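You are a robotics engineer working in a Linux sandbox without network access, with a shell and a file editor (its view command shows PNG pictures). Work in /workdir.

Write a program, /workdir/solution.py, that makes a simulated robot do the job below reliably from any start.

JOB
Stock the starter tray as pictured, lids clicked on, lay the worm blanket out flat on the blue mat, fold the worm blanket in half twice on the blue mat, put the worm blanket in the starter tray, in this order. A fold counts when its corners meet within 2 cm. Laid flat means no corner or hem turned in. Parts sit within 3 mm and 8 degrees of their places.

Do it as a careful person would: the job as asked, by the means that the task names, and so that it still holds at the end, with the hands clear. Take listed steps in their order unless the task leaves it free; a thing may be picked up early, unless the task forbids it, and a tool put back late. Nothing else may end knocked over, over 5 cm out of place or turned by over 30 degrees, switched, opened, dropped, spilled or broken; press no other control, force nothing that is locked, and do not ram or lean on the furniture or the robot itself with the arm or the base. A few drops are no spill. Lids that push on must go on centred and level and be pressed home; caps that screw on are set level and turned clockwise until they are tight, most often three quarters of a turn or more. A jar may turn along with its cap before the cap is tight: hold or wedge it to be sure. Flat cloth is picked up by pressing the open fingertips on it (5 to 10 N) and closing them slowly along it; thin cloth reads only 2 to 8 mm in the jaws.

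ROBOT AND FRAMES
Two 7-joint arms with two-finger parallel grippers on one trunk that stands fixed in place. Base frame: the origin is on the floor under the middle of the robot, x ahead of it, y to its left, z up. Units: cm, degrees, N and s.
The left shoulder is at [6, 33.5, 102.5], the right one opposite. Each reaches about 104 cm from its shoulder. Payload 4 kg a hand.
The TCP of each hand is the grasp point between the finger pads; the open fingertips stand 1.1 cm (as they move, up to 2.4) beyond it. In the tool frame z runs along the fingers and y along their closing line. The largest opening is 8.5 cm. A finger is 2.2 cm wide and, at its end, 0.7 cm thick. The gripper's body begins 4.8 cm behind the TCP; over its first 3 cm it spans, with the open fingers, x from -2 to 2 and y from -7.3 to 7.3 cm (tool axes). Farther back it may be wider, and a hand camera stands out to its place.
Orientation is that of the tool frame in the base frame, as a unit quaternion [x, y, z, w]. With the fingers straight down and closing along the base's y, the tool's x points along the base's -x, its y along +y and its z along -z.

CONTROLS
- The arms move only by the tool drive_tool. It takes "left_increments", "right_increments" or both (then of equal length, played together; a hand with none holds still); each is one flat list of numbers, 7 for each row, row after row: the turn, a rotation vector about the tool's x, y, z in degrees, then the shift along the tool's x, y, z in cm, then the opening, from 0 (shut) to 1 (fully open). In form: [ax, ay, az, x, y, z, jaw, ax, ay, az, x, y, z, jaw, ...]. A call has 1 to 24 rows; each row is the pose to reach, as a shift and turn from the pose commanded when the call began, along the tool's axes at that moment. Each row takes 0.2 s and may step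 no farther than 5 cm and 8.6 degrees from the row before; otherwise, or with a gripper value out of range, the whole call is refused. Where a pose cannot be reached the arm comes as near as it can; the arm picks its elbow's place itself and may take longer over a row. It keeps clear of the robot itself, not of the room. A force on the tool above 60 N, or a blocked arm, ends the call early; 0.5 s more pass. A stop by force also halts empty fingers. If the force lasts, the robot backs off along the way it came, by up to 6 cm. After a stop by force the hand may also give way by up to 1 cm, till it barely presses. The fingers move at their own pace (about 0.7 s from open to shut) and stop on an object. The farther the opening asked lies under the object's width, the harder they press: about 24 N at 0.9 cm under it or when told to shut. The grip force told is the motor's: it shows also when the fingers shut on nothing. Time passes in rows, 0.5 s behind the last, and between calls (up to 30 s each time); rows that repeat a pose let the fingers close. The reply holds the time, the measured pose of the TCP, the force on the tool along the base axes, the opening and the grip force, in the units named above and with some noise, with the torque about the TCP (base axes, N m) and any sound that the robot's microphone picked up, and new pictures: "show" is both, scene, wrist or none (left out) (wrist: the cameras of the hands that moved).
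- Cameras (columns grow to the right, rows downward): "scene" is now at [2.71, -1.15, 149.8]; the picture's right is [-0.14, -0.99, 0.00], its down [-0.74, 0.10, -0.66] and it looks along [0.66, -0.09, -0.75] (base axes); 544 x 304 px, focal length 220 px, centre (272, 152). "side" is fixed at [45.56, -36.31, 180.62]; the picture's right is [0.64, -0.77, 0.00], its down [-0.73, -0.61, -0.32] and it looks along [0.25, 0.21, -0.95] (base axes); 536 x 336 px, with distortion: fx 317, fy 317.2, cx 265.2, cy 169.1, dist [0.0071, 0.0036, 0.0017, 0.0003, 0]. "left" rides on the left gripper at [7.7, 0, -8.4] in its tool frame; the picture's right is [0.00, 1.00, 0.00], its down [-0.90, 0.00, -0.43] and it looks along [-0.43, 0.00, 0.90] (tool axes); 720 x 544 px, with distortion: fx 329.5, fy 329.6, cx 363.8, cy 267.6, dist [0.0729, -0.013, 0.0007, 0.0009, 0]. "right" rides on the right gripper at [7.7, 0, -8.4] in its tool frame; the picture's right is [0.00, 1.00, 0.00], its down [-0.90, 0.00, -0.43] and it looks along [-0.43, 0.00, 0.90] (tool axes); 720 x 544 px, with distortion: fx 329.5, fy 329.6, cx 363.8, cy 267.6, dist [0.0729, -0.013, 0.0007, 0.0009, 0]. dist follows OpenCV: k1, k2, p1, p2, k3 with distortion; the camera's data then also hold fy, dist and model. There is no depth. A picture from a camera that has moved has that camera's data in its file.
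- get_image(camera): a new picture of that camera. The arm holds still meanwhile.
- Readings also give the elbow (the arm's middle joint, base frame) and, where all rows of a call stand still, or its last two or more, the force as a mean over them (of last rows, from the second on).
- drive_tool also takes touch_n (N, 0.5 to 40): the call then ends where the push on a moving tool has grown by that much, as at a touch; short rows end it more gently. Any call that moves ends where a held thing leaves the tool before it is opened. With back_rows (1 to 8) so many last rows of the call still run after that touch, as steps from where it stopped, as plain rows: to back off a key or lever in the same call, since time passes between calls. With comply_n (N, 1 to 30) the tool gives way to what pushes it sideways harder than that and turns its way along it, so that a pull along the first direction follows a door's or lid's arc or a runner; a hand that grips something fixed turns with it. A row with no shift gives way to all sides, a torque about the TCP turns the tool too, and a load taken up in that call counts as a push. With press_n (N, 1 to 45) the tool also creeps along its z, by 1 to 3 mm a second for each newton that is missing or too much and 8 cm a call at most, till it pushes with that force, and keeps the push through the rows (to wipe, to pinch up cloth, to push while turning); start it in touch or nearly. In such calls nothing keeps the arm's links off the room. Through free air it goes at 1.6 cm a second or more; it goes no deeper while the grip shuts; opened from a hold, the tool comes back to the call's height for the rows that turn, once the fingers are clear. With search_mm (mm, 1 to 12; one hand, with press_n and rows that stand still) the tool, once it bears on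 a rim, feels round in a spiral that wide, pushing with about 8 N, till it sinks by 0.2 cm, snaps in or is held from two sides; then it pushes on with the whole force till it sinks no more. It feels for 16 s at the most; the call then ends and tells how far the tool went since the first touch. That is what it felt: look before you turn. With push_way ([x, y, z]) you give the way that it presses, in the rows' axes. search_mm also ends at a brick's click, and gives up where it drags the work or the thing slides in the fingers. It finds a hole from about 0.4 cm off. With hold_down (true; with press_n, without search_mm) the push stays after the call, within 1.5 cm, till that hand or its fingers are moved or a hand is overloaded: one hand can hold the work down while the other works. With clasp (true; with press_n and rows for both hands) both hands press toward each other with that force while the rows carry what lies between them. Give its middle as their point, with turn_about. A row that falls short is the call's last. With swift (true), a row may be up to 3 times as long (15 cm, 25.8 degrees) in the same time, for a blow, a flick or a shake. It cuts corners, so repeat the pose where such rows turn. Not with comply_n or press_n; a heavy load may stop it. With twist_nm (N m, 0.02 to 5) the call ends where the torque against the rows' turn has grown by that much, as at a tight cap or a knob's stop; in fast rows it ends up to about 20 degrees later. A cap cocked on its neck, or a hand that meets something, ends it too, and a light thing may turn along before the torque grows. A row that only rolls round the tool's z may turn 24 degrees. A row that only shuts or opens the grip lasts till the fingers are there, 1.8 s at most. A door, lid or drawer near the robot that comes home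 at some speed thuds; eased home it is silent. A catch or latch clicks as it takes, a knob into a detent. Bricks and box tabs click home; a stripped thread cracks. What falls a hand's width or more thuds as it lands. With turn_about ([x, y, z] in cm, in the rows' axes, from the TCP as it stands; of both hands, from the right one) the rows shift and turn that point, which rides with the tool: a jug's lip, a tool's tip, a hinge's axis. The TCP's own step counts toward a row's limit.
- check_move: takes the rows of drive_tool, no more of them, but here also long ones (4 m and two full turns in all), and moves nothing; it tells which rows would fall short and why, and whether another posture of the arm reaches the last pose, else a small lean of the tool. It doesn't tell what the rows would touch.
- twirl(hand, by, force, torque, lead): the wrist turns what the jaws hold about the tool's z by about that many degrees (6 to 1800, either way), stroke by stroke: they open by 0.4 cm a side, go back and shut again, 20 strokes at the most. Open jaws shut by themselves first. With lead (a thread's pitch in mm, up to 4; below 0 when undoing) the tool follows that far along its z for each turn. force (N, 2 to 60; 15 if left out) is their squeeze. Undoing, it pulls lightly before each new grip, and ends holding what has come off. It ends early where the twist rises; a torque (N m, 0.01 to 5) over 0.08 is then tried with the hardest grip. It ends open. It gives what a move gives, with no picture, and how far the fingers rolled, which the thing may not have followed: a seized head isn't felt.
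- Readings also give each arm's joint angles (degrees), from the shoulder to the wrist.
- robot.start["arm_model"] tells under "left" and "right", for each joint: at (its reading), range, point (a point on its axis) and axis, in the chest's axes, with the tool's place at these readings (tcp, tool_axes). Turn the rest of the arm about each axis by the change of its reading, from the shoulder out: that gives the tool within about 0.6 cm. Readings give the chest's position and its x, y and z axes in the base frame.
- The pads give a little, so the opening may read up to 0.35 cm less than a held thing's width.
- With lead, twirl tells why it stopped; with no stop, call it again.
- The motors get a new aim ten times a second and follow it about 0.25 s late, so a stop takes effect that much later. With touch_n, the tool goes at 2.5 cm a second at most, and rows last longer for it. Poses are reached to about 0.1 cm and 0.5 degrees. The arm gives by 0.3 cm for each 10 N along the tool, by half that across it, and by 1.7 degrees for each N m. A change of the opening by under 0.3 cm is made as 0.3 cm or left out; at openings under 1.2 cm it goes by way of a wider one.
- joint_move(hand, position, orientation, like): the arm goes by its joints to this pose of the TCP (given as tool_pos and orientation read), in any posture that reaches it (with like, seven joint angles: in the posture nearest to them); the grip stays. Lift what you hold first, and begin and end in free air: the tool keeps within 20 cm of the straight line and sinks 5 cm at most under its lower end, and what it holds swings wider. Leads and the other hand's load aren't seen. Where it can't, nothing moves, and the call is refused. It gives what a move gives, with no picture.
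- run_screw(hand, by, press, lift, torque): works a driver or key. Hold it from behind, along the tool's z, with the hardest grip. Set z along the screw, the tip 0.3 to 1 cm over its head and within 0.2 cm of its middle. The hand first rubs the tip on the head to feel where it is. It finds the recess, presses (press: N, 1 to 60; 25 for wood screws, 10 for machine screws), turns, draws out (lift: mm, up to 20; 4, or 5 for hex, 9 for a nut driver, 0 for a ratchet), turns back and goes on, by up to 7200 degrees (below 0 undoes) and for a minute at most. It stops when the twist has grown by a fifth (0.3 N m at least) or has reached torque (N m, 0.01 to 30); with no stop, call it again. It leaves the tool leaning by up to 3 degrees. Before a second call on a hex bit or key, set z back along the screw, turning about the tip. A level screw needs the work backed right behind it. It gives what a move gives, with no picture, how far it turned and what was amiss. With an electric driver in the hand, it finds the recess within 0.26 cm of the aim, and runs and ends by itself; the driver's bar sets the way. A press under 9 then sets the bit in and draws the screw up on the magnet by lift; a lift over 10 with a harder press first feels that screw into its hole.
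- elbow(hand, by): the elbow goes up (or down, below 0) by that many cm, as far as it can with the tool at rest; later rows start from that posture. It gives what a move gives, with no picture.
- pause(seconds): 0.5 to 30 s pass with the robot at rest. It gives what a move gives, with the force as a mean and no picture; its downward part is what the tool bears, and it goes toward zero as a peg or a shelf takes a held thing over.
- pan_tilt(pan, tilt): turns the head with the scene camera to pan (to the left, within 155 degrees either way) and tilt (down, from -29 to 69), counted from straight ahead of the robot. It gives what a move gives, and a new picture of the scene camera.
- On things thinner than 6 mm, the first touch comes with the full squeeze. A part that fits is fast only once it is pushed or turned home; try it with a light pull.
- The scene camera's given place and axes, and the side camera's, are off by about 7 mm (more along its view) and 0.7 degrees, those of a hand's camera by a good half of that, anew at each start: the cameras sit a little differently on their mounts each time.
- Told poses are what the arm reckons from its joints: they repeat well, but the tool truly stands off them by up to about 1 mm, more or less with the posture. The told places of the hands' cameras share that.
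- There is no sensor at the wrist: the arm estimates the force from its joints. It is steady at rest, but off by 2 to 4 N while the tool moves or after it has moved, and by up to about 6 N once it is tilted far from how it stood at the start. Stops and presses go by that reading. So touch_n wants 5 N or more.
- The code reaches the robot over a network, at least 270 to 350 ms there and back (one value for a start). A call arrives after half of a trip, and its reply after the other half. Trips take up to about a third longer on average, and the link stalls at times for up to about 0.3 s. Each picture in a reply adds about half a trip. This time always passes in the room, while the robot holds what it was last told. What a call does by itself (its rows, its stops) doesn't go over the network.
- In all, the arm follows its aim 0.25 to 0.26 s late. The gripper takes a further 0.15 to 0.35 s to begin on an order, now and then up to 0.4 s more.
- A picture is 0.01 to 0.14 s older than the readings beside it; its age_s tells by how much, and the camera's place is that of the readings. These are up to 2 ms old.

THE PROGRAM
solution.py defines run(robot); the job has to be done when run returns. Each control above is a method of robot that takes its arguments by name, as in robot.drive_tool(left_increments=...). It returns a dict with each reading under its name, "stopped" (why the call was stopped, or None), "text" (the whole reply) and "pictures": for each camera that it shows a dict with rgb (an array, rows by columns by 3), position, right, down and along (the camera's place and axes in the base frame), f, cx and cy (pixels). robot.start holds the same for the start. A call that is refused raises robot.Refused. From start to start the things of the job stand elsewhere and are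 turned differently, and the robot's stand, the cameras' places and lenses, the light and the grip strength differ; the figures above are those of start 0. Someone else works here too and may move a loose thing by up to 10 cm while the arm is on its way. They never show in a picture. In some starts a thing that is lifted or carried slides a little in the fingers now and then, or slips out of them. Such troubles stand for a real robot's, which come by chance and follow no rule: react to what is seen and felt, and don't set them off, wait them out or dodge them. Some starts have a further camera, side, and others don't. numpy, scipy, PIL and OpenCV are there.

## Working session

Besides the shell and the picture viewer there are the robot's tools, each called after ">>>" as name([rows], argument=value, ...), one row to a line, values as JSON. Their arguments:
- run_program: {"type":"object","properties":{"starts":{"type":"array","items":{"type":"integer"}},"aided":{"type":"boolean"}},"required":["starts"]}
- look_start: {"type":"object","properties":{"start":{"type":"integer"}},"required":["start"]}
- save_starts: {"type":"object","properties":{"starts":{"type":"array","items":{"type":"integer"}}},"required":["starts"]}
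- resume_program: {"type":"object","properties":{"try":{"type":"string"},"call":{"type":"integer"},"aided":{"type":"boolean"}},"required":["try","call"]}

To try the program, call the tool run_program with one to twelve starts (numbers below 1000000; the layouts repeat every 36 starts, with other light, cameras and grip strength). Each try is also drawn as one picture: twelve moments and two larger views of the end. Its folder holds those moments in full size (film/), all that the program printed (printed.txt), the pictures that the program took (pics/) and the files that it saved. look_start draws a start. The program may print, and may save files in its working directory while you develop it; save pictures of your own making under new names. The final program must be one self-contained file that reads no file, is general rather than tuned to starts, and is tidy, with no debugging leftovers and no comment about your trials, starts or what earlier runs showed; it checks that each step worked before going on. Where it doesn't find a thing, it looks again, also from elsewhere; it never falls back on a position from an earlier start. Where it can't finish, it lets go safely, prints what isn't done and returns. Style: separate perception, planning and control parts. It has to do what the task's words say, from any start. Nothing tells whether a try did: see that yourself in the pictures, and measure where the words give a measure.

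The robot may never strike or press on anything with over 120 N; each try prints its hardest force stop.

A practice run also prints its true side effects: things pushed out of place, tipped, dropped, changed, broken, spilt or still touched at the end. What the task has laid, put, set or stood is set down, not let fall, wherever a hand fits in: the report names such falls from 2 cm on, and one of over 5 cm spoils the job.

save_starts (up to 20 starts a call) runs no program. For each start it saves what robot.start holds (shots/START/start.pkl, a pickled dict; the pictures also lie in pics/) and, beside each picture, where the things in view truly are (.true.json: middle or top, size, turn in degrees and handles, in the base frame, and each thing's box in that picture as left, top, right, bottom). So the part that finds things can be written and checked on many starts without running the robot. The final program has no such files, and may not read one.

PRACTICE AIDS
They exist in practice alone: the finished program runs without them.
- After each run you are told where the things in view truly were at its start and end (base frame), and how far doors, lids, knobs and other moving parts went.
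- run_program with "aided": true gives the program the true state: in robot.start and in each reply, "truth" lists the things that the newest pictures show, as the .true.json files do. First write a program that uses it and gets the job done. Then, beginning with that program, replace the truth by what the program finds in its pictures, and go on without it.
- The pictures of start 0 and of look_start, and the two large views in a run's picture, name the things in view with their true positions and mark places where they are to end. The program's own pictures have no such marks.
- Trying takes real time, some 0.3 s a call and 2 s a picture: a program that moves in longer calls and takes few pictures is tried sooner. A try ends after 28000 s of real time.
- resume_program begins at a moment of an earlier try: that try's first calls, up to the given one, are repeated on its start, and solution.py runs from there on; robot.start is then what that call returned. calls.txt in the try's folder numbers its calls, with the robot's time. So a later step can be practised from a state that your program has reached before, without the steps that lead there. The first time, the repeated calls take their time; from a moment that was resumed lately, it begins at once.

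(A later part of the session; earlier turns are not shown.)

```bash
cd /workdir && ls -la . src exp dev tools && wc -l src/*.py
```

```text
.:
total 132
drwxr-xr-x 11 agent agent  4096 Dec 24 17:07 .
drwxr-xr-x 22 root  root   4096 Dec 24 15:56 ..
drwxr-xr-x  2 agent agent  4096 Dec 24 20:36 dev
drwxr-xr-x  2 agent agent  4096 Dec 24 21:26 exp
drwxr-xr-x  2 agent agent  4096 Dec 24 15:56 pics
drwxr-xr-x 67 agent agent  4096 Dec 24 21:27 runs
drwxr-xr-x 26 agent agent  4096 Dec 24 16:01 shots
-rw-r--r--  1 agent agent 85052 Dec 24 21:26 solution.py
drwxr-xr-x  2 agent agent  4096 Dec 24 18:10 src
drwxr-xr-x  3 agent agent  4096 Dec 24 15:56 start0
drwxr-xr-x  2 agent agent  4096 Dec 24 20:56 tools
drwxr-xr-x  2 agent agent  4096 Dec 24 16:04 v

dev:
total 32
drwxr-xr-x  2 agent agent 4096 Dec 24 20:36 .
drwxr-xr-x 11 agent agent 4096 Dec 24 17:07 ..
-rwxr-xr-x  1 agent agent  235 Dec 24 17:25 build.sh
-rw-r--r--  1 agent agent 1154 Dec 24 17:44 data.py
-rw-r--r--  1 agent agent  512 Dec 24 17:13 load.py
-rw-r--r--  1 agent agent 3609 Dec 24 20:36 mock.py
-rw-r--r--  1 agent agent 1082 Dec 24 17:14 mount9.pkl
-rw-r--r--  1 agent agent 3696 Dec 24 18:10 trace.py

exp:
total 132
drwxr-xr-x  2 agent agent 4096 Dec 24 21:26 .
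drwxr-xr-x 11 agent agent 4096 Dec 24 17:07 ..
-rw-r--r--  1 agent agent 5595 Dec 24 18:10 c1.py
-rw-r--r--  1 agent agent  906 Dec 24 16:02 e1.py
-rw-r--r--  1 agent agent 1131 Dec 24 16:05 e2.py
-rw-r--r--  1 agent agent  977 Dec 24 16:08 e3.py
-rw-r--r--  1 agent agent 1024 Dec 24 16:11 e4.py
-rw-r--r--  1 agent agent 2042 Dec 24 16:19 e5.py
-rw-r--r--  1 agent agent  444 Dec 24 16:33 e6.py
-rw-r--r--  1 agent agent 4681 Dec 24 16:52 e7.py
-rw-r--r--  1 agent agent 5266 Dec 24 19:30 f0.py
-rw-r--r--  1 agent agent  766 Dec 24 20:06 f1.py
-rw-r--r--  1 agent agent 3009 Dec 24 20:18 f2.py
-rw-r--r--  1 agent agent 3178 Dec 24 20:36 f2b.py
-rw-r--r--  1 agent agent  452 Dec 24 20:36 f3.py
-rw-r--r--  1 agent agent  987 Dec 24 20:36 f4.py
-rw-r--r--  1 agent agent 3642 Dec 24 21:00 f5.py
-rw-r--r--  1 agent agent 3096 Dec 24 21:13 f6.py
-rw-r--r--  1 agent agent 5031 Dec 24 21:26 f7.py
-rw-r--r--  1 agent agent 6607 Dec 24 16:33 flat1.py
-rw-r--r--  1 agent agent 5419 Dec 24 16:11 lib0.py
-rw-r--r--  1 agent agent 9333 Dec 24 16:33 lib1.py
-rw-r--r--  1 agent agent 1079 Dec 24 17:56 q1.py
-rw-r--r--  1 agent agent 1228 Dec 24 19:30 q2.py
-rw-r--r--  1 agent agent  210 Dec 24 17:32 s1.py

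src:
total 88
drwxr-xr-x  2 agent agent  4096 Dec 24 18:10 .
drwxr-xr-x 11 agent agent  4096 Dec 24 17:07 ..
-rw-r--r--  1 agent agent  1918 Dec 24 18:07 00_head.py
-rw-r--r--  1 agent agent  4351 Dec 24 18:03 10_camera.py
-rw-r--r--  1 agent agent  9283 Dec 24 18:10 20_parts.py
-rw-r--r--  1 agent agent  8718 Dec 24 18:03 30_cloth.py
-rw-r--r--  1 agent agent  4394 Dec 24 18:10 40_plan.py
-rw-r--r--  1 agent agent  8002 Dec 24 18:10 45_plan_cloth.py
-rw-r--r--  1 agent agent  5520 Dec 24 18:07 50_control.py
-rw-r--r--  1 agent agent 11776 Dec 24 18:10 60_stock.py
-rw-r--r--  1 agent agent  7181 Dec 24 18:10 70_blanket.py

tools:
total 40
drwxr-xr-x  2 agent agent 4096 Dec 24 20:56 .
drwxr-xr-x 11 agent agent 4096 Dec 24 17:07 ..
-rw-r--r--  1 agent agent 1027 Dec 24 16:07 cam.py
-rw-r--r--  1 agent agent  672 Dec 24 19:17 cl.py
-rw-r--r--  1 agent agent  525 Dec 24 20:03 fl.py
-rw-r--r--  1 agent agent  885 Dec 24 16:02 mont.py
-rw-r--r--  1 agent agent  447 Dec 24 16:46 pics.py
-rw-r--r--  1 agent agent 1282 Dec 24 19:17 show.py
-rw-r--r--  1 agent agent 1333 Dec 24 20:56 sp.py
-rw-r--r--  1 agent agent  611 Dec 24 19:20 tr.py
   71 src/00_head.py
   85 src/10_camera.py
  190 src/20_parts.py
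  186 src/30_cloth.py
  110 src/40_plan.py
  181 src/45_plan_cloth.py
  112 src/50_control.py
  234 src/60_stock.py
  162 src/70_blanket.py
 1331 total
```

```bash
cd /workdir && cat src/00_head.py src/10_camera.py src/30_cloth.py
```

```text
"""Stock the starter tray, then lay out, fold twice and pack the worm blanket.

Parts of this file: geometry, perception (pictures in, places out), planning (places in,
poses out), control (poses in, robot calls out) and the job's steps.
Units are cm, degrees and N; places are in the robot's base frame.
"""
from dataclasses import dataclass, replace
from itertools import combinations, permutations, product

import cv2
import numpy as np
from scipy.ndimage import map_coordinates
from scipy.optimize import least_squares
from scipy.spatial.transform import Rotation

# ======================================================================== geometry

UP = np.array([0.0, 0.0, 1.0])
HANDS = ("left", "right")
SIDE = {"left": 1, "right": -1}
OTHER = {"left": "right", "right": "left"}


def unit(v):
    v = np.asarray(v, float)
    return v / np.maximum(np.linalg.norm(v, axis=-1, keepdims=True), 1e-9)


def dist(a, b):
    return np.linalg.norm(np.asarray(a, float) - np.asarray(b, float), axis=-1)


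def heading(v):
    return np.degrees(np.arctan2(v[1], v[0]))


def way(angle):
    return np.array([np.cos(np.radians(angle)), np.sin(np.radians(angle))])


def wrap(angle, period=360):
    return (angle + period / 2) % period - period / 2


def square(v):
    """v turned a quarter to the left."""
    return np.array([-v[1], v[0]])


def cross2(a, b):
    return a[..., 0] * b[..., 1] - a[..., 1] * b[..., 0]


def xyz(p, z):
    """The point, or the points, p at height z."""
    p = np.asarray(p, float)
    return np.concatenate([p[..., :2], np.full(p.shape[:-1] + (1,), z, float)], axis=-1)


def turn(axis, angle):
    return Rotation.from_rotvec(np.radians(angle) * unit(axis)).as_matrix()


def ramp(x, low, high):
    """0 at low, 1 at high, linear in between."""
    return np.clip((x - low) / (high - low), 0, 1)


def grid(xs, ys):
    return np.stack(np.meshgrid(xs, ys, indexing="ij"), axis=-1)

# ======================================================================== perception: pictures

# Hue window and least saturation of each paint, in a picture balanced on the white table.
PAINTS = {"red": (-18, 16, 0.40), "yellow": (39, 70, 0.48), "green": (95, 170, 0.25),
          "blue": (195, 235, 0.25), "brown": (5, 36, 0.38)}


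class View:
    """One picture with the camera that took it."""

    def __init__(self, picture, mount=None, cast=None):
        self.raw = np.asarray(picture["rgb"], np.float32)
        self.told_place = np.array(picture["position"], float)
        self.told_axes = np.array([picture[k] for k in ("right", "down", "along")], float).T
        self.focal = np.array([picture["f"], picture.get("fy", picture["f"])])
        self.centre = np.array([picture["cx"], picture["cy"]])
        self.lens = np.array(picture.get("dist", np.zeros(5)), float)
        self.remount(np.zeros(6) if mount is None else mount)
        unclipped = self.raw[self.raw.max(axis=2) < 252]
        least = unclipped.min(axis=1)
        low, high = np.percentile(least, [94, 99])
        white = np.median(unclipped[(least >= low) & (least <= high)], axis=0)
        self.cast = white / white.mean() if cast is None else cast
        self.rgb = cv2.GaussianBlur(self.raw / (self.cast * white.mean()).astype(np.float32), (0, 0), 0.7)
        self.hsv = cv2.cvtColor(self.rgb, cv2.COLOR_RGB2HSV)
        self._paints = {}

    def remount(self, mount):
        """Apply the camera's true seat: a shift (cm) and a turn (degrees) in its own axes."""
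        self.place = self.told_place + self.told_axes @ mount[:3]
        self.axes = self.told_axes @ Rotation.from_rotvec(np.radians(mount[3:])).as_matrix()

    def project(self, points):
        q = (np.asarray(points, float) - self.place) @ self.axes
        depth = np.maximum(q[..., 2], 0.1)
        x, y = q[..., 0] / depth, q[..., 1] / depth
        r = np.minimum(x * x + y * y, 3)
        k1, k2, p1, p2, k3 = self.lens
        gain = 1 + r * (k1 + r * (k2 + r * k3))
        bent = np.stack([x * gain + 2 * p1 * x * y + p2 * (r + 2 * x * x),
                         y * gain + p1 * (r + 2 * y * y) + 2 * p2 * x * y], axis=-1)
        return bent * self.focal + self.centre

    def sample(self, image, uv):
        """The image at the pixel places uv; zero outside the picture."""
        at = [uv[..., 1], uv[..., 0]]
        if image.ndim == 2:
            return map_coordinates(image, at, order=1)
        return np.stack([map_coordinates(image[..., k], at, order=1) for k in range(3)], axis=-1)

    def shows(self, uv, margin=3):
        size = np.array(self.raw.shape[1::-1])
        return ((uv >= margin) & (uv < size - margin)).all(axis=-1)

    def paint(self, name):
        """How much each pixel looks like that paint, from 0 to 1."""
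        if name not in self._paints:
            hue, saturation, value = np.moveaxis(self.hsv, -1, 0)
            if name == "white":
                like = ramp(saturation, 0.36, 0.22)
            else:
                low, high, least = PAINTS[name]
                off = np.abs(wrap(hue - (low + high) / 2)) - (high - low) / 2
                like = ramp(off, 3, -3) * ramp(saturation, least - 0.06, least + 0.06) * ramp(value, 0.06, 0.12)
            self._paints[name] = like.astype(np.float32)
        return self._paints[name]

    def contrast(self, uv, normal, reach=1.2):
        """Colour difference across the pixel places uv, along their normals."""
        a, b = (np.sqrt(self.sample(self.rgb, uv + s * reach * normal) + 0.02) for s in (1, -1))
        return dist(a, b) * self.shows(uv)

    def edges(self, uv, normal, span):
        """The sharpest colour step within span pixels of each place; also its strength."""
        steps = np.arange(-span, span + 0.01, 0.2)
        line = uv[:, None] + normal[:, None] * steps[:, None]
        a, b = (self.sample(self.rgb, line + s * 0.7 * normal[:, None]) for s in (1, -1))
        slope = dist(a, b)
        peak = np.zeros_like(slope, bool)
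        peak[:, 1:-1] = (slope[:, 1:-1] >= slope[:, :-2]) & (slope[:, 1:-1] > slope[:, 2:])
        merit = slope * peak * np.exp(-0.5 * (steps / (0.6 * span)) ** 2)
        best = merit.argmax(axis=1)
        rows = np.arange(len(uv))
        return line[rows, best], (slope * peak)[rows, best] * self.shows(uv, span + 2)

# ======================================================================== perception: mat and blanket

CELL = 0.1                  # of the charts, which show the table from straight above
MAT_THICK = 0.2
LONG, SHORT = 36.3, 26.2    # the blanket's hems


@dataclass
class Mat:
    centre: np.ndarray
    half: np.ndarray        # half its depth and half its width
    angle: float
    z: float

    @property
    def axes(self):
        return np.array([way(self.angle), square(way(self.angle))])

    def at(self, ahead, left):
        return self.centre + np.array([ahead, left]) @ self.axes

    def margin(self, p):
        """How far inside the mat's border p lies."""
        return (self.half - np.abs((p[..., :2] - self.centre) @ self.axes.T)).min(axis=-1)

    def border(self):
        """Points along the straight parts of the border, and the outward ways there."""
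        runs = np.linspace(-0.88, 0.88, 30)
        sides = [(s, t, s, 0) for s in (1, -1) for t in runs] + [(t, s, 0, s) for s in (1, -1) for t in runs]
        sides = np.array(sides)
        return xyz(self.centre + (sides[:, :2] * self.half) @ self.axes, self.z), xyz(sides[:, 2:] @ self.axes, 0)


def chart_places(low, high):
    return grid(np.arange(low[0], high[0], CELL), np.arange(low[1], high[1], CELL))


def patches(mask, places):
    """Outlines of the patches of a chart, the largest first."""
    mask = cv2.morphologyEx(mask.astype(np.uint8), cv2.MORPH_OPEN, np.ones((3, 3)))
    contours = sorted(cv2.findContours(mask, cv2.RETR_EXTERNAL, cv2.CHAIN_APPROX_NONE)[0], key=cv2.contourArea)
    return [places[c[:, 0, 1], c[:, 0, 0]] for c in reversed(contours)]


def area(polygon):
    """Positive for a polygon that runs counterclockwise."""
    return cross2(polygon, np.roll(polygon, -1, axis=0)).sum() / 2


def find_mat(view, z, region):
    places = chart_places(region[::2], region[1::2])
    blue = view.sample(view.paint("blue"), view.project(xyz(places, z))) > 0.5
    large = [patch for patch in patches(blue, places) if abs(area(patch)) > 60]
    if not large:
        return None
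    centre, size, angle = cv2.minAreaRect(np.concatenate(large).astype(np.float32))
    if min(size) < SHORT or max(size) < LONG:
        return None
    size = size if abs(wrap(angle, 180)) <= 45 else size[::-1]
    return Mat(np.array(centre), np.array(size) / 2, wrap(angle, 90), z)


def seat_on_mat(mat, seated, unseated):
    """From the mat's border as a seated camera and another one see it: the exact mat, and the other's seat."""
    def unpack(x):
        for view in unseated:
            view.remount(x[:6])
        return Mat(x[6:8], x[8:10], x[10], mat.z)

    def marks_of(view, points, outward, span):
        uv = view.project(points)
        normals = unit(view.project(points + 0.1 * outward) - uv)
        pixels, strength = view.edges(uv, normals, span)
        inside, outside = (pixels + s * 3 * normals for s in (-1, 1))
        good = ((strength > 0.04) & (view.sample(view.paint("blue"), inside) > 0.5)
                & (view.sample(view.paint("white"), outside) > 0.5) & (view.sample(view.hsv[..., 2], outside) > 0.45))
        return view, good, pixels[good], normals[good]

    def residuals(x):
        points = unpack(x).border()[0]
        return np.concatenate([((view.project(points[good]) - pixels) * normals).sum(axis=-1)
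                               for view, good, pixels, normals in marks] + [2 * x[:6]])

    x = np.r_[np.zeros(6), mat.centre, mat.half, mat.angle]
    for span in (12, 4):
        marks = [marks_of(view, *unpack(x).border(), span) for view in seated + unseated]
        fit = least_squares(residuals, x, loss="soft_l1", f_scale=0.5)
        x = fit.x
    if min(good.sum() for _, good, _, _ in marks) < 25 or np.median(np.abs(fit.fun)) > 0.6:
        return None
    return unpack(x), x[:6]


def blanket_chart(view, mat, places, z):
    """Where the picture shows the blanket's warm colour; the blue mat allows a lower threshold."""
    red, green, blue = np.moveaxis(view.sample(view.rgb, view.project(xyz(places, z))) + 0.01, -1, 0)
    warmth = cv2.GaussianBlur(np.log(red / blue), (0, 0), 0.8)
    return (warmth > np.where(mat.margin(places) > 0.3, 0.14, 0.3)) & (red > 0.98 * green)


def find_blanket(view, mat, tray):
    """The blanket's outline, leaving out the tray, whose corners are given; None if there is none."""
    z = mat.z + 0.25
    places = chart_places(mat.centre - mat.half - (3, 12), mat.centre + mat.half + (3, 8))
    mask = blanket_chart(view, mat, places, z).astype(np.uint8)
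    rim = xyz(tray, mat.z + TRAY_WALL) - view.place
    shade = np.concatenate([tray, (view.place + rim * (z - view.place[2]) / rim[:, 2:])[:, :2]])
    shade = shade + 0.7 * unit(shade - shade.mean(axis=0))
    cv2.fillConvexPoly(mask, cv2.convexHull(np.round((shade - places[0, 0])[:, ::-1] / CELL).astype(np.int32)), 0)
    found = patches(mask, places)
    return Outline(found[0]) if found and abs(area(found[0])) > 60 else None


def find_tip(view, mat, corner, reach=2.2):
    """The outermost point of the blanket near a corner, from close by; None if no corner is there."""
    places = chart_places(corner.place - 4, corner.place + 4)
    found = patches(blanket_chart(view, mat, places, mat.z + 0.3), places)
    if not found:
        return None
    out = (corner.place - found[0]) @ corner.inward - 0.25 * np.abs(cross2(found[0] - corner.place, corner.inward))
    tip = found[0][out > out.max() - 0.2].mean(axis=0) - 0.1 * corner.inward
    return tip if dist(tip, corner.place) < reach else None


@dataclass
class Corner:
    place: np.ndarray
    inward: np.ndarray      # halfway between its two edges
    flaw: float             # 0 for a sharp right angle with straight edges
    index: int              # along the outline


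class Outline:
    """The blanket from above: points running counterclockwise, one CELL apart."""

    def __init__(self, contour):
        ring = cv2.approxPolyDP(contour.astype(np.float32), 0.9 * CELL, True)[:, 0].astype(float)
        ring = ring if area(ring) > 0 else ring[::-1]
        ring = np.concatenate([ring, ring[:1]])
        run = np.r_[0, np.cumsum(dist(ring[1:], ring[:-1]))]
        steps = np.arange(0, run[-1], CELL)
        self.points = np.stack([np.interp(steps, run, ring[:, k]) for k in (0, 1)], axis=-1)
        self.cover = area(self.points) / (LONG * SHORT)
        self.centre = self.points.mean(axis=0)

    def stretch(self, start, stop):
        """The points from one index to another, counterclockwise."""
        count = len(self.points)
        return self.points[np.arange(start, start + (stop - start) % count + 1) % count]

    def corner(self, index):
        place = self.points[index]
        edges, feet, wobble = [], [], 0
        for part in (self.stretch(index + 8, index + 55), self.stretch(index - 55, index - 8)):
            foot = part.mean(axis=0)
            edge = np.linalg.svd(part - foot, full_matrices=False)[2][0]
            edges.append(edge * np.sign(edge @ (foot - place)))
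            feet.append(foot)
            wobble = max(wobble, np.abs(cross2(part - foot, edge)).max())
        inward = unit(square(edges[0]) - square(edges[1]) + edges[0] + edges[1])
        blunt = max(cross2(edges[0], place - feet[0]), 0) + max(cross2(place - feet[1], edges[1]), 0)
        angle = (heading(edges[1]) - heading(edges[0])) % 360
        return Corner(place, inward, abs(angle - 90) / 15 + wobble / 0.25 + blunt / 0.3, index)

    def corners(self):
        """All that sticks out at less than 130 degrees, in order along the outline."""
        back, on = (np.roll(self.points, k, axis=0) - self.points for k in (25, -25))
        angles = np.degrees(np.arctan2(cross2(on, back), (on * back).sum(axis=-1))) % 360
        kept = []
        for index in np.argsort(angles):
            if angles[index] < 130 and all(dist(self.points[index], self.points[k]) > 3 for k in kept):
                kept.append(index)
        return [self.corner(index) for index in sorted(kept)]

    def farthest(self, place):
        return self.corner(dist(self.points, place).argmax())

    def bulge(self, a, b):
        """How far the outline strays from the straight line between two corners."""
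        return np.abs(cross2(self.stretch(a.index, b.index) - a.place, unit(b.place - a.place))).max()

    def frame(self):
        """The four corners of a blanket that lies about square, counterclockwise."""
        angle = cv2.minAreaRect(self.points.astype(np.float32))[2]
        found = [self.corner((self.points @ way(angle + 45 + 90 * k)).argmax()) for k in range(4)]
        return [replace(corner, inward=-way(angle + 45 + 90 * k)) for k, corner in enumerate(found)]
```

```bash
cd /workdir && cat src/20_parts.py src/40_plan.py src/45_plan_cloth.py
```

```text
# ======================================================================== perception: round parts

ANGLES = np.linspace(0, 2 * np.pi, 48, endpoint=False)
CIRCLE = np.stack([np.cos(ANGLES), np.sin(ANGLES), 0 * ANGLES], axis=-1)
TANGENT = np.cross(UP, CIRCLE)


@dataclass(frozen=True)
class Shape:
    """A round thing. Radii and heights count from the middle of its foot."""
    name: str
    radius: float
    height: float
    faces: tuple    # (r0, z0, r1, z1, paint) going up the outside; paint None is the thing's own colour
    rims: tuple     # (r, z) of edges that show from above, unless a higher one hides them
    bands: tuple    # (r, z) of edges that show on the side facing the camera


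RING = Shape("ring", 2.26, 1.35, ((2.2, 1.35, 1.94, 1.35, None),), ((2.26, 1.35), (1.88, 1.35)), ())
JAR = Shape("jar", 1.8, 5.5,
            ((1.8, 0.3, 1.8, 1.4, "white"), (1.8, 1.85, 1.8, 3.5, None), (1.8, 3.9, 1.8, 4.5, "white"),
             (1.55, 4.7, 1.55, 5.4, "white"), (1.4, 5.5, 0.3, 5.5, "white")),
            ((1.42, 5.47), (1.78, 4.52)), ((1.8, 1.68), (1.8, 3.68)))
BOTTLE = Shape("bottle", 1.8, 8.5,
               ((1.8, 1.9, 1.8, 3.6, None), (1.8, 4.1, 1.8, 5.9, "brown"), (1.7, 6.2, 1.0, 7.2, "brown")),
               ((0.75, 8.5), (1.8, 6.0)), ((1.81, 1.75), (1.81, 3.85)))
LID = Shape("lid", 1.95, 1.4, ((1.95, 0.3, 1.95, 1.3, None), (1.8, 1.35, 0.3, 1.35, None)),
            ((1.92, 1.33),), ((1.95, 0.05),))
CAP = Shape("cap", 1.25, 1.6, ((1.25, 0.3, 1.25, 1.5, None), (1.1, 1.55, 0.2, 1.55, None)),
            ((1.22, 1.52),), ((1.25, 0.05),))

# Each ring takes the container of its own colour, and that takes its matching lid.
KIT = {"green": (JAR, LID), "blue": (JAR, LID), "red": (JAR, LID), "yellow": (BOTTLE, CAP)}
LID_DEPTH = 0.9         # by which a lid that is home overlaps its container
TRAY_FLOOR = 0.35       # above the table
TRAY_WALL = 3.0
RING_PITCH = 5.1


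def outline(view, shape, feet, axes=np.eye(3), every=1):
    """Edge points of a shape standing at each of feet, their picture normals, and which of them show."""
    feet = np.asarray(feet, float)[..., None, :]
    spokes, tangents = CIRCLE[::every] @ axes.T, TANGENT[::every] @ axes.T
    points, normals, shown = [], [], []
    for r, z in shape.rims + shape.bands:
        p = feet + r * spokes + z * axes[:, 2]
        step = view.project(p + 0.05 * tangents) - view.project(p)
        sight = unit(view.place - p)
        clear = ((sight * spokes).sum(axis=-1) > 0.12) | ((r, z) in shape.rims)
        for wide, high in shape.rims:
            if high > z:
                passing = p + sight * ((high - z) / (sight @ axes[:, 2]))[..., None]
                clear &= dist(passing, feet + high * axes[:, 2]) > wide + 0.08
        points.append(p)
        normals.append(unit(step[..., ::-1] * [1, -1]))
        shown.append(clear)
    return np.concatenate(points, -2), np.concatenate(normals, -2), np.concatenate(shown, -1)


def edge_score(view, shape, feet, axes=np.eye(3), every=1):
    """How well the picture's edges follow the shape's, from 0 to 1."""
    points, normals, shown = outline(view, shape, feet, axes, every)
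    contrast = view.contrast(view.project(points), normals)
    return (contrast / (contrast + 0.06) * shown).sum(axis=-1) / shown.sum(axis=-1)


def paint_score(view, shape, colour, feet, axes=np.eye(3)):
    """How well the picture's colours agree with the shape's, from 0 to 1."""
    feet = np.asarray(feet, float)[..., None, :]
    spokes = CIRCLE[::3] @ axes.T
    sums = {}
    for r0, z0, r1, z1, paint in shape.faces:
        normal = unit((z1 - z0) * spokes + (r0 - r1) * axes[:, 2])
        for t in (0.15, 0.85):
            p = feet + (r0 + t * (r1 - r0)) * spokes + (z0 + t * (z1 - z0)) * axes[:, 2]
            weight = np.maximum((unit(view.place - p) * normal).sum(axis=-1), 0)
            like = view.sample(view.paint(paint or colour), view.project(p))
            hit, total = sums.get(paint, (0, 0))
            sums[paint] = hit + (like * weight).sum(axis=-1), total + weight.sum(axis=-1)
    return np.prod([hit / (total + 0.3) for hit, total in sums.values()], axis=0)


def match(view, shape, colour, feet, axes=np.eye(3)):
    return paint_score(view, shape, colour, feet, axes) * edge_score(view, shape, feet, axes, every=2)


def box(centre, reach, step):
    """Grid points round centre; reach gives the half extent along each axis."""
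    spans = [np.arange(-r, r + 1e-6, step) for r in reach]
    return np.asarray(centre, float) + np.array(list(product(*spans)))


def best_of(score, places):
    values = score(places)
    return places[values.argmax()], values.max()


def sweep(view, shape, colour, z, region):
    """Best match anywhere in region (x0, x1, y0, y1) for a shape with its foot at z: (foot, score)."""
    feet = xyz(grid(np.arange(*region[:2], 0.25), np.arange(*region[2:], 0.25)).reshape(-1, 2), z)
    r0, z0, r1, z1, _ = next(face for face in shape.faces if face[4] is None)
    toward = unit(xyz(view.place - feet, 0))
    probe = view.project(feet + (r0 + r1) / 2 * toward + (z0 + z1) / 2 * UP)
    feet = feet[view.sample(view.paint(colour), probe) > 0.4]
    if not len(feet):
        return None, 0.0
    values = np.concatenate([match(view, shape, colour, part) for part in np.array_split(feet, len(feet) // 3000 + 1)])
    return best_of(lambda p: match(view, shape, colour, p), box(feet[values.argmax()], (0.3, 0.3, 0), 0.1))


def edge_marks(view, shape, foot, axes=np.eye(3), span=2.2):
    """Picture edges near the shape's: (points from the foot in its axes, pixels found, normals, share found)."""
    points, normals, shown = outline(view, shape, foot, axes)
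    pixels, strength = view.edges(view.project(points[shown]), normals[shown], span)
    good = strength > 0.025
    return (points[shown][good] - foot) @ axes, pixels[good], normals[shown][good], good.mean()


def misfit(view, marks, foot, axes=np.eye(3)):
    points, pixels, normals, _ = marks
    return ((view.project(foot + points @ axes.T) - pixels) * normals).sum(axis=-1)


def pin_down(view, shape, guess, reach=1.0):
    """Exact foot of an upright shape near guess, at the same height, and the share of its edges seen."""
    foot, _ = best_of(lambda p: edge_score(view, shape, p, every=2), box(guess, (reach, reach, 0), 0.07))
    for span in (2.6, 2.0):
        marks = edge_marks(view, shape, foot, span=span)
        if marks[3] < 0.3:
            return foot, 0.0
        fit = least_squares(lambda p: misfit(view, marks, xyz(p, foot[2])), foot[:2], loss="soft_l1", f_scale=0.4)
        foot = xyz(fit.x, foot[2])
    return foot, marks[3] * np.mean(np.abs(fit.fun) < 1.0)


def sag(view, shape, foot):
    """The foot of a held part, which may have slid down between the fingers."""
    feet = foot + np.arange(-1.3, 0.25, 0.05)[:, None] * UP
    return best_of(lambda p: edge_score(view, shape, p) - 0.02 * dist(p, foot), feet)[0]


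def refit(old, seen):
    """All of old, moved as a whole onto the three or more of them that were seen again; None if they disagree."""
    for names in [tuple(seen)] * (len(seen) > 3) + list(combinations(seen, 3)):
        a, b = (np.array([places[name] for name in names]) for places in (old, seen))
        da, db = a - a.mean(axis=0), b - b.mean(axis=0)
        spin = turn(UP, np.degrees(np.arctan2(cross2(da, db).sum(), (da * db).sum())))
        if dist(da @ spin.T, db).max() < 0.4:
            return {name: b.mean(axis=0) + spin @ (place - a.mean(axis=0)) for name, place in old.items()}
    return None


def find_rings(view, z, region):
    """Feet of the four rings, by colour; None unless they stand in an even row."""
    rings = {}
    for colour in KIT:
        rings[colour], score = sweep(view, RING, colour, z, region)
        if score < 0.2:
            return None
    gaps = sorted(dist(a, b) for a, b in combinations(rings.values(), 2))
    return rings if np.allclose(gaps, RING_PITCH * np.array([1, 1, 1, 2, 2, 3]), rtol=0.1) else None


def seat_camera(views, rings):
    """From pictures of the empty rings taken from several sides: the camera's seat and the rings' feet."""
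    start = np.array(list(rings.values()))
    seen = []
    for view, (i, colour) in product(views, enumerate(rings)):
        def score(p):
            return match(view, RING, colour, p)
        foot, _ = best_of(score, box(start[i], (1.8, 1.8, 0), 0.15))
        ray = unit(foot + RING.height * UP - view.place)
        foot, quality = best_of(score, np.concatenate([box(foot + k * ray, (0.12, 0.12, 0), 0.06)
                                                       for k in np.arange(-2, 2.1, 0.25)]))
        if quality > 0.35:
            seen.append((view, i, edge_marks(view, RING, foot)))
    if len({id(view) for view, _, _ in seen}) < 3:
        return None

    def residuals(x):
        for view in views:
            view.remount(x[:6])
        feet = xyz(x[7:].reshape(-1, 2), x[6])
        return np.concatenate([misfit(view, marks, feet[i]) for view, i, marks in seen] + [2 * x[:6]])

    fit = least_squares(residuals, np.r_[np.zeros(6), start[0, 2], start[:, :2].ravel()], loss="soft_l1", f_scale=0.4)
    if np.median(np.abs(fit.fun)) > 0.45:
        return None
    return fit.x[:6], dict(zip(rings, xyz(fit.x[7:].reshape(-1, 2), fit.x[6])))

# ======================================================================== planning: the arms

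SHOULDER = {"left": np.array([6, 33.5, 102.5]), "right": np.array([6, -33.5, 102.5])}
WRIST_BACK = 31.0       # from the TCP to the middle of the wrist
EASY_REACH = 70.0       # from the shoulder to the middle of the wrist
FULL_OPEN = 8.5
TIP = 2.4               # shut fingertips beyond the TCP
REST = {"left": (52, 32, 104), "right": (52, -22, 104)}
REST_JOINTS = [0, 15, 0, 95, 0, 55, 0]


def hand_axes(yaw, pitch):
    """Tool axes with the fingers down, leaning by pitch toward the heading yaw, the camera on that side."""
    return Rotation.from_euler("ZYX", [yaw, -pitch, 180], degrees=True).as_matrix()


def tip_length(opening):
    """How far the fingertips stand beyond the TCP."""
    return np.interp(opening, [0, 2, 4, 5, 6, 7, 8.5], [2.4, 2.38, 2.2, 2.03, 1.82, 1.55, 1.1])


def radial(hand, p):
    return heading(np.asarray(p)[:2] - SHOULDER[hand][:2])


def stretch(hand, tcp, axes):
    return dist(tcp - WRIST_BACK * axes[:, 2], SHOULDER[hand])


def least_pitch(hand, tcp, yaw, at_least):
    """The most upright lean at this heading with which the hand reaches tcp easily."""
    for pitch in range(at_least, 61):
        if stretch(hand, tcp, hand_axes(yaw, pitch)) <= EASY_REACH:
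            break
    return pitch


# ======================================================================== planning: the kit

@dataclass
class Grip:
    yaw: float
    pitch: float
    offset: np.ndarray      # TCP from the part's foot, for yaw 0
    opening: float

    @property
    def axes(self):
        return hand_axes(self.yaw, self.pitch)

    def tcp(self, foot):
        return foot + turn(UP, self.yaw) @ self.offset


def finger_hull(opening):
    """Points on the outside of the fingers and their linkage, in tool axes."""
    sections = ((0, 0.7, 1.1), (1.5, 1.1, 1.1), (3, 1.5, 1.3), (4.5, 2.4, 1.4), (6, 3.2, 1.8), (7.5, 3.4, 2.0))
    return np.array([(x, side * y, tip_length(opening) - back)
                     for back, thick, half in sections for x in (-half, 0, half)
                     for y in (opening / 2, opening / 2 + thick) for side in (1, -1)])


def posts(rings, table):
    """The tray's walls as a row of thin posts: (foot, radius, height)."""
    return [(xyz(p, table), 0.2, TRAY_WALL) for a, b in zip(*(np.roll(tray_corners(rings), k, 0) for k in (0, 1)))
            for p in np.linspace(a, b, 30)]


def tray_frame(rings):
    """Middle of the row of rings, the way along the row and the way from it into the big bay."""
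    feet = np.array(list(rings.values()))[:, :2]
    middle = feet.mean(axis=0)
    along = np.linalg.svd(feet - middle)[2][0]
    along = along * np.sign(along[0])
    return middle, along, np.array([-along[1], along[0]])


def tray_corners(rings):
    middle, along, inward = tray_frame(rings)
    return np.array([middle + a * along + b * inward for a, b in ((-10.75, -3.2), (10.75, -3.2), (10.75, 29.8), (-10.75, 29.8))])


def seat_height(colour, level):
    """Height of a seated part's foot over its ring's; level 0 is the container, level 1 its lid."""
    return level * (KIT[colour][0].height - LID_DEPTH)


def plan_grip(shape, foot, ring, obstacles):
    """A grip that keeps clear of the obstacles and still reaches the ring with the part upright."""
    pitch = least_pitch("right", ring + 15 * UP, 0, 15)
    lowest = {JAR: 2.9, BOTTLE: 3.9}.get(shape, 0.3)
    tips = np.array([0.25, 0, lowest + 1.1 * np.sin(np.radians(pitch))])
    offset = tips - tip_length(2 * shape.radius) * hand_axes(0, pitch)[:, 2]
    opening = 2 * shape.radius + 1.4

    def merit(grip):
        hull = grip.tcp(foot) + finger_hull(opening) @ grip.axes.T
        room = min([1.2] + [np.maximum(dist(hull[:, :2], p[:2]) - r, hull[:, 2] - p[2] - h).min() for p, r, h in obstacles])
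        too_far = max(stretch("right", grip.tcp(foot) + 8 * UP, grip.axes) - EASY_REACH, 0)
        return room - too_far - 0.003 * abs(grip.yaw - radial("right", foot))

    return max((Grip(yaw, pitch, offset, opening) for yaw in range(-90, 101, 5)), key=merit)


def carry_height(a, b, obstacles):
    """Height at which a foot carried from a to b passes over the obstacles."""
    path = np.linspace(a[:2], b[:2], 40)
    tops = [p[2] + h for p, r, h in obstacles if dist(path, p[:2]).min() < r + 4.0]
    return max(tops + [a[2], b[2]]) + 1.2


# ======================================================================== planning: the blanket

TOE = np.array([-1.1, 0, TIP])      # the edge of the leaning fingertips that touches first, in tool axes
LEAN = 20                           # of the fingers, wherever the reach allows it


def toe_axes(hand, toe, yaw, pitch=LEAN):
    """The tool axes nearest to yaw and pitch that keep the toe in easy reach, and how far off they are."""
    yaws, pitches = grid(wrap(radial(hand, toe) - yaw) * np.linspace(0, 1, 31), np.arange(0, 66 - pitch)).reshape(-1, 2).T
    angles = np.stack([yaw + yaws, -pitch - pitches, np.full_like(yaws, 180)], axis=-1)
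    axes = Rotation.from_euler("ZYX", angles, degrees=True).as_matrix()
    beyond = dist(toe - axes @ (TOE + WRIST_BACK * UP), SHOULDER[hand]) - EASY_REACH
    strain = np.hypot(yaws, pitches) + 50 * np.maximum(beyond, 0) + np.maximum(np.abs(wrap(yaw + yaws - radial(hand, toe))) - 100, 0) * 5
    return axes[strain.argmin()], strain.min()


def toe_pose(hand, toe, yaw, pitch=LEAN, jaw=None):
    axes = toe_axes(hand, toe, yaw, pitch)[0]
    return toe - axes @ TOE, axes, jaw


@dataclass
class Pinch:
    """The fingers close across a corner, so that it rises between them as a ridge."""
    corner: Corner
    axes: np.ndarray
    depth: float
    opening: float
    strain: float

    @property
    def toe(self):
        return self.corner.place + self.depth * self.corner.inward

    @property
    def yaw(self):
        return heading(self.axes[:, 0])

    def pose(self, z):
        return xyz(self.toe, z) - self.axes @ [TOE[0], 0, tip_length(self.opening)], self.axes, self.opening


def plan_pinch(hand, corner, z, depth=1.5, opening=4.4):
    """The easier of the two ways to take a corner: the fingers leaning into it, or out of it."""
    ways = []
    for sign in (1, -1):
        deep = depth - 0.4 * sign
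        axes, strain = toe_axes(hand, xyz(corner.place + deep * corner.inward, z), heading(sign * corner.inward))
        ways.append(Pinch(corner, axes, deep, opening, strain))
    return min(ways, key=lambda pinch: pinch.strain)


def clearance(pinch, z, obstacles):
    """Room between the open fingers and the obstacles."""
    tcp, axes, opening = pinch.pose(z)
    hull = tcp + finger_hull(opening) @ axes.T
    return min(np.maximum(dist(hull[:, :2], p[:2]) - r, hull[:, 2] - p[2] - h).min() for p, r, h in obstacles)


@dataclass
class Bar:
    """Two toes with a hem between them. The angle is that of the way from the right toe to the left."""
    middle: np.ndarray
    angle: float
    span: float

    @classmethod
    def between(cls, toes):
        across = (toes["left"] - toes["right"])[:2]
        return cls((toes["left"] + toes["right"]) / 2, heading(across), np.linalg.norm(across))

    def toe(self, hand):
        return self.middle + xyz(SIDE[hand] * self.span / 2 * way(self.angle), 0)

    def toward(self, other, share):
        return Bar(self.middle + share * (other.middle - self.middle),
                   self.angle + share * wrap(other.angle - self.angle), self.span + share * (other.span - self.span))


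def bar_paths(bars, yaws):
    """Poses that take both toes through the bars; the hands' yaws count from the bar's angle."""
    steps = [a.toward(b, share) for a, b in zip(bars, bars[1:])
             for count in [int(max(dist(a.toe(hand), b.toe(hand)) for hand in HANDS) // 9) + 1]
             for share in np.arange(1, count + 1) / count]
    return {hand: [toe_pose(hand, bar.toe(hand), bar.angle + yaws[hand]) for bar in steps]
            for hand in HANDS}


def plan_spreading(mat, held, hem, body):
    """Bars that lift a hem till the blanket hangs free, and those that then draw it out over the mat.

    body is 1 if the blanket lies to the left of the way from the right toe to the left one, else -1.
    """
    drop = LONG + SHORT - hem
    angle = mat.angle + (90 if hem == LONG else 0)
    back = body * square(way(angle))
    centre = mat.at(-3.7, -0.5 - (1.0 * body if hem == SHORT else 0))
    span = min(held.span + 1.0, hem - 1.8)
    over = centre + back * (drop / 2 + (3.5 if hem == SHORT else 4.5))
    end = centre - back * (drop / 2 - 1.1)

    def bar(place, height):
        return Bar(xyz(place, mat.z + height), angle, span)

    half_way = replace(held, middle=xyz((held.middle[:2] + centre) / 2, mat.z + 0.6 * drop))
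    lifting = [held, half_way, bar(centre, drop + 2), bar(over, drop + 2)]
    laying = [lifting[-1], bar(over, drop - 2), bar(end + 4 * back, 3), bar(end, 0.5)]
    return lifting, laying


@dataclass
class Hem:
    """A hem that the two hands can take by its ends."""
    pinches: dict
    length: float
    body: int
    cost: float


def plan_hems(outline, mat, obstacles):
    """The hems that lie open to view, the most promising first."""
    hems = []
    for a, b in permutations([corner for corner in outline.corners() if corner.flaw < 6], 2):
        seen = dist(a.place, b.place)
        length = LONG if seen > (LONG + SHORT) / 2 - 1.5 else SHORT
        if not length - 6 < seen < length + 2.5 or outline.bulge(a, b) > 3.5:
            continue
        for left, right, body in ((b, a, 1), (a, b, -1)):
            pinches = {"left": plan_pinch("left", left, mat.z), "right": plan_pinch("right", right, mat.z)}
            turning = abs(wrap(heading(left.place - right.place) - mat.angle - (90 if length == LONG else 0)))
            if abs(wrap(heading(left.place - right.place) - 50)) > 85 or turning > 110:
                continue
            if min(clearance(pinch, mat.z, obstacles) for pinch in pinches.values()) < 0.2:
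                continue
            strain = max(pinch.strain for pinch in pinches.values())
            if strain < 45:
                cost = a.flaw + b.flaw + max(length - seen, 0) + outline.bulge(a, b) + strain / 30
                hems.append(Hem(pinches, length, body, cost))
    return sorted(hems, key=lambda hem: hem.cost)


def plan_fold(toes, yaws, goals, turns):
    """Poses that take each toe over an arch to its goal, turning the hand on the way."""
    reach = np.mean([dist(toes[hand], goals[hand]) for hand in HANDS])
    shares = np.linspace(0, 1, int(reach / 2.5))[1:]
    return {hand: [toe_pose(hand, toes[hand] + t * (goals[hand] - toes[hand]) + (reach / 2 - 1.5) * np.sin(np.pi * t) * UP,
                            yaws[hand] + turns[hand] * ramp(t, 0.2, 0.9)) for t in shares] for hand in HANDS}


def plan_first_pinch(outline, z, obstacles):
    """The hand and its pinch for a heap: what sticks out far and looks most like a corner."""
    farthest = outline.farthest(outline.centre)
    reach = dist(farthest.place, outline.centre)
    options = [(hand, plan_pinch(hand, replace(corner, flaw=corner.flaw + 4), z, 1.6, 5))
               for corner in outline.corners() + [farthest] for hand in HANDS]

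    def cost(option):
        pinch = option[1]
        return (min(pinch.corner.flaw, 12) + 12 * (1 - dist(pinch.corner.place, outline.centre) / reach)
                + pinch.strain / 12 + 100 * (clearance(pinch, z, obstacles) < 0.2))

    return min(options, key=cost)


def plan_doubling(mat, held):
    """Bars that lift the blanket by its diagonal, and those that lay it down with the diagonal in front."""
    span = min(held.span + 0.3, 41.3)

    def bar(ahead, left, height, slack=0):
        return Bar(xyz(mat.at(ahead, left), mat.z + height), mat.angle + 90, span - slack)

    lifting = [held, bar(-9.5, -4.5, 14, 1), bar(4.5, -1.5, 27)]
    return lifting, [lifting[-1], bar(5.5, -1.5, 22), bar(-10.5, -3.5, 5), bar(-15.5, -3.5, 1.5)]


def plan_next_corner(outline, toe):
    """The corner of the doubled blanket that lies a short hem away from the one held at toe."""
    corners = [corner for corner in outline.corners()
               if SHORT - 8 < dist(corner.place, toe) < SHORT + 2 and corner.place[0] > toe[0] + 10]
    return min(corners, key=lambda corner: corner.flaw + 0.3 * abs(dist(corner.place, toe) - SHORT + 1), default=None)
```

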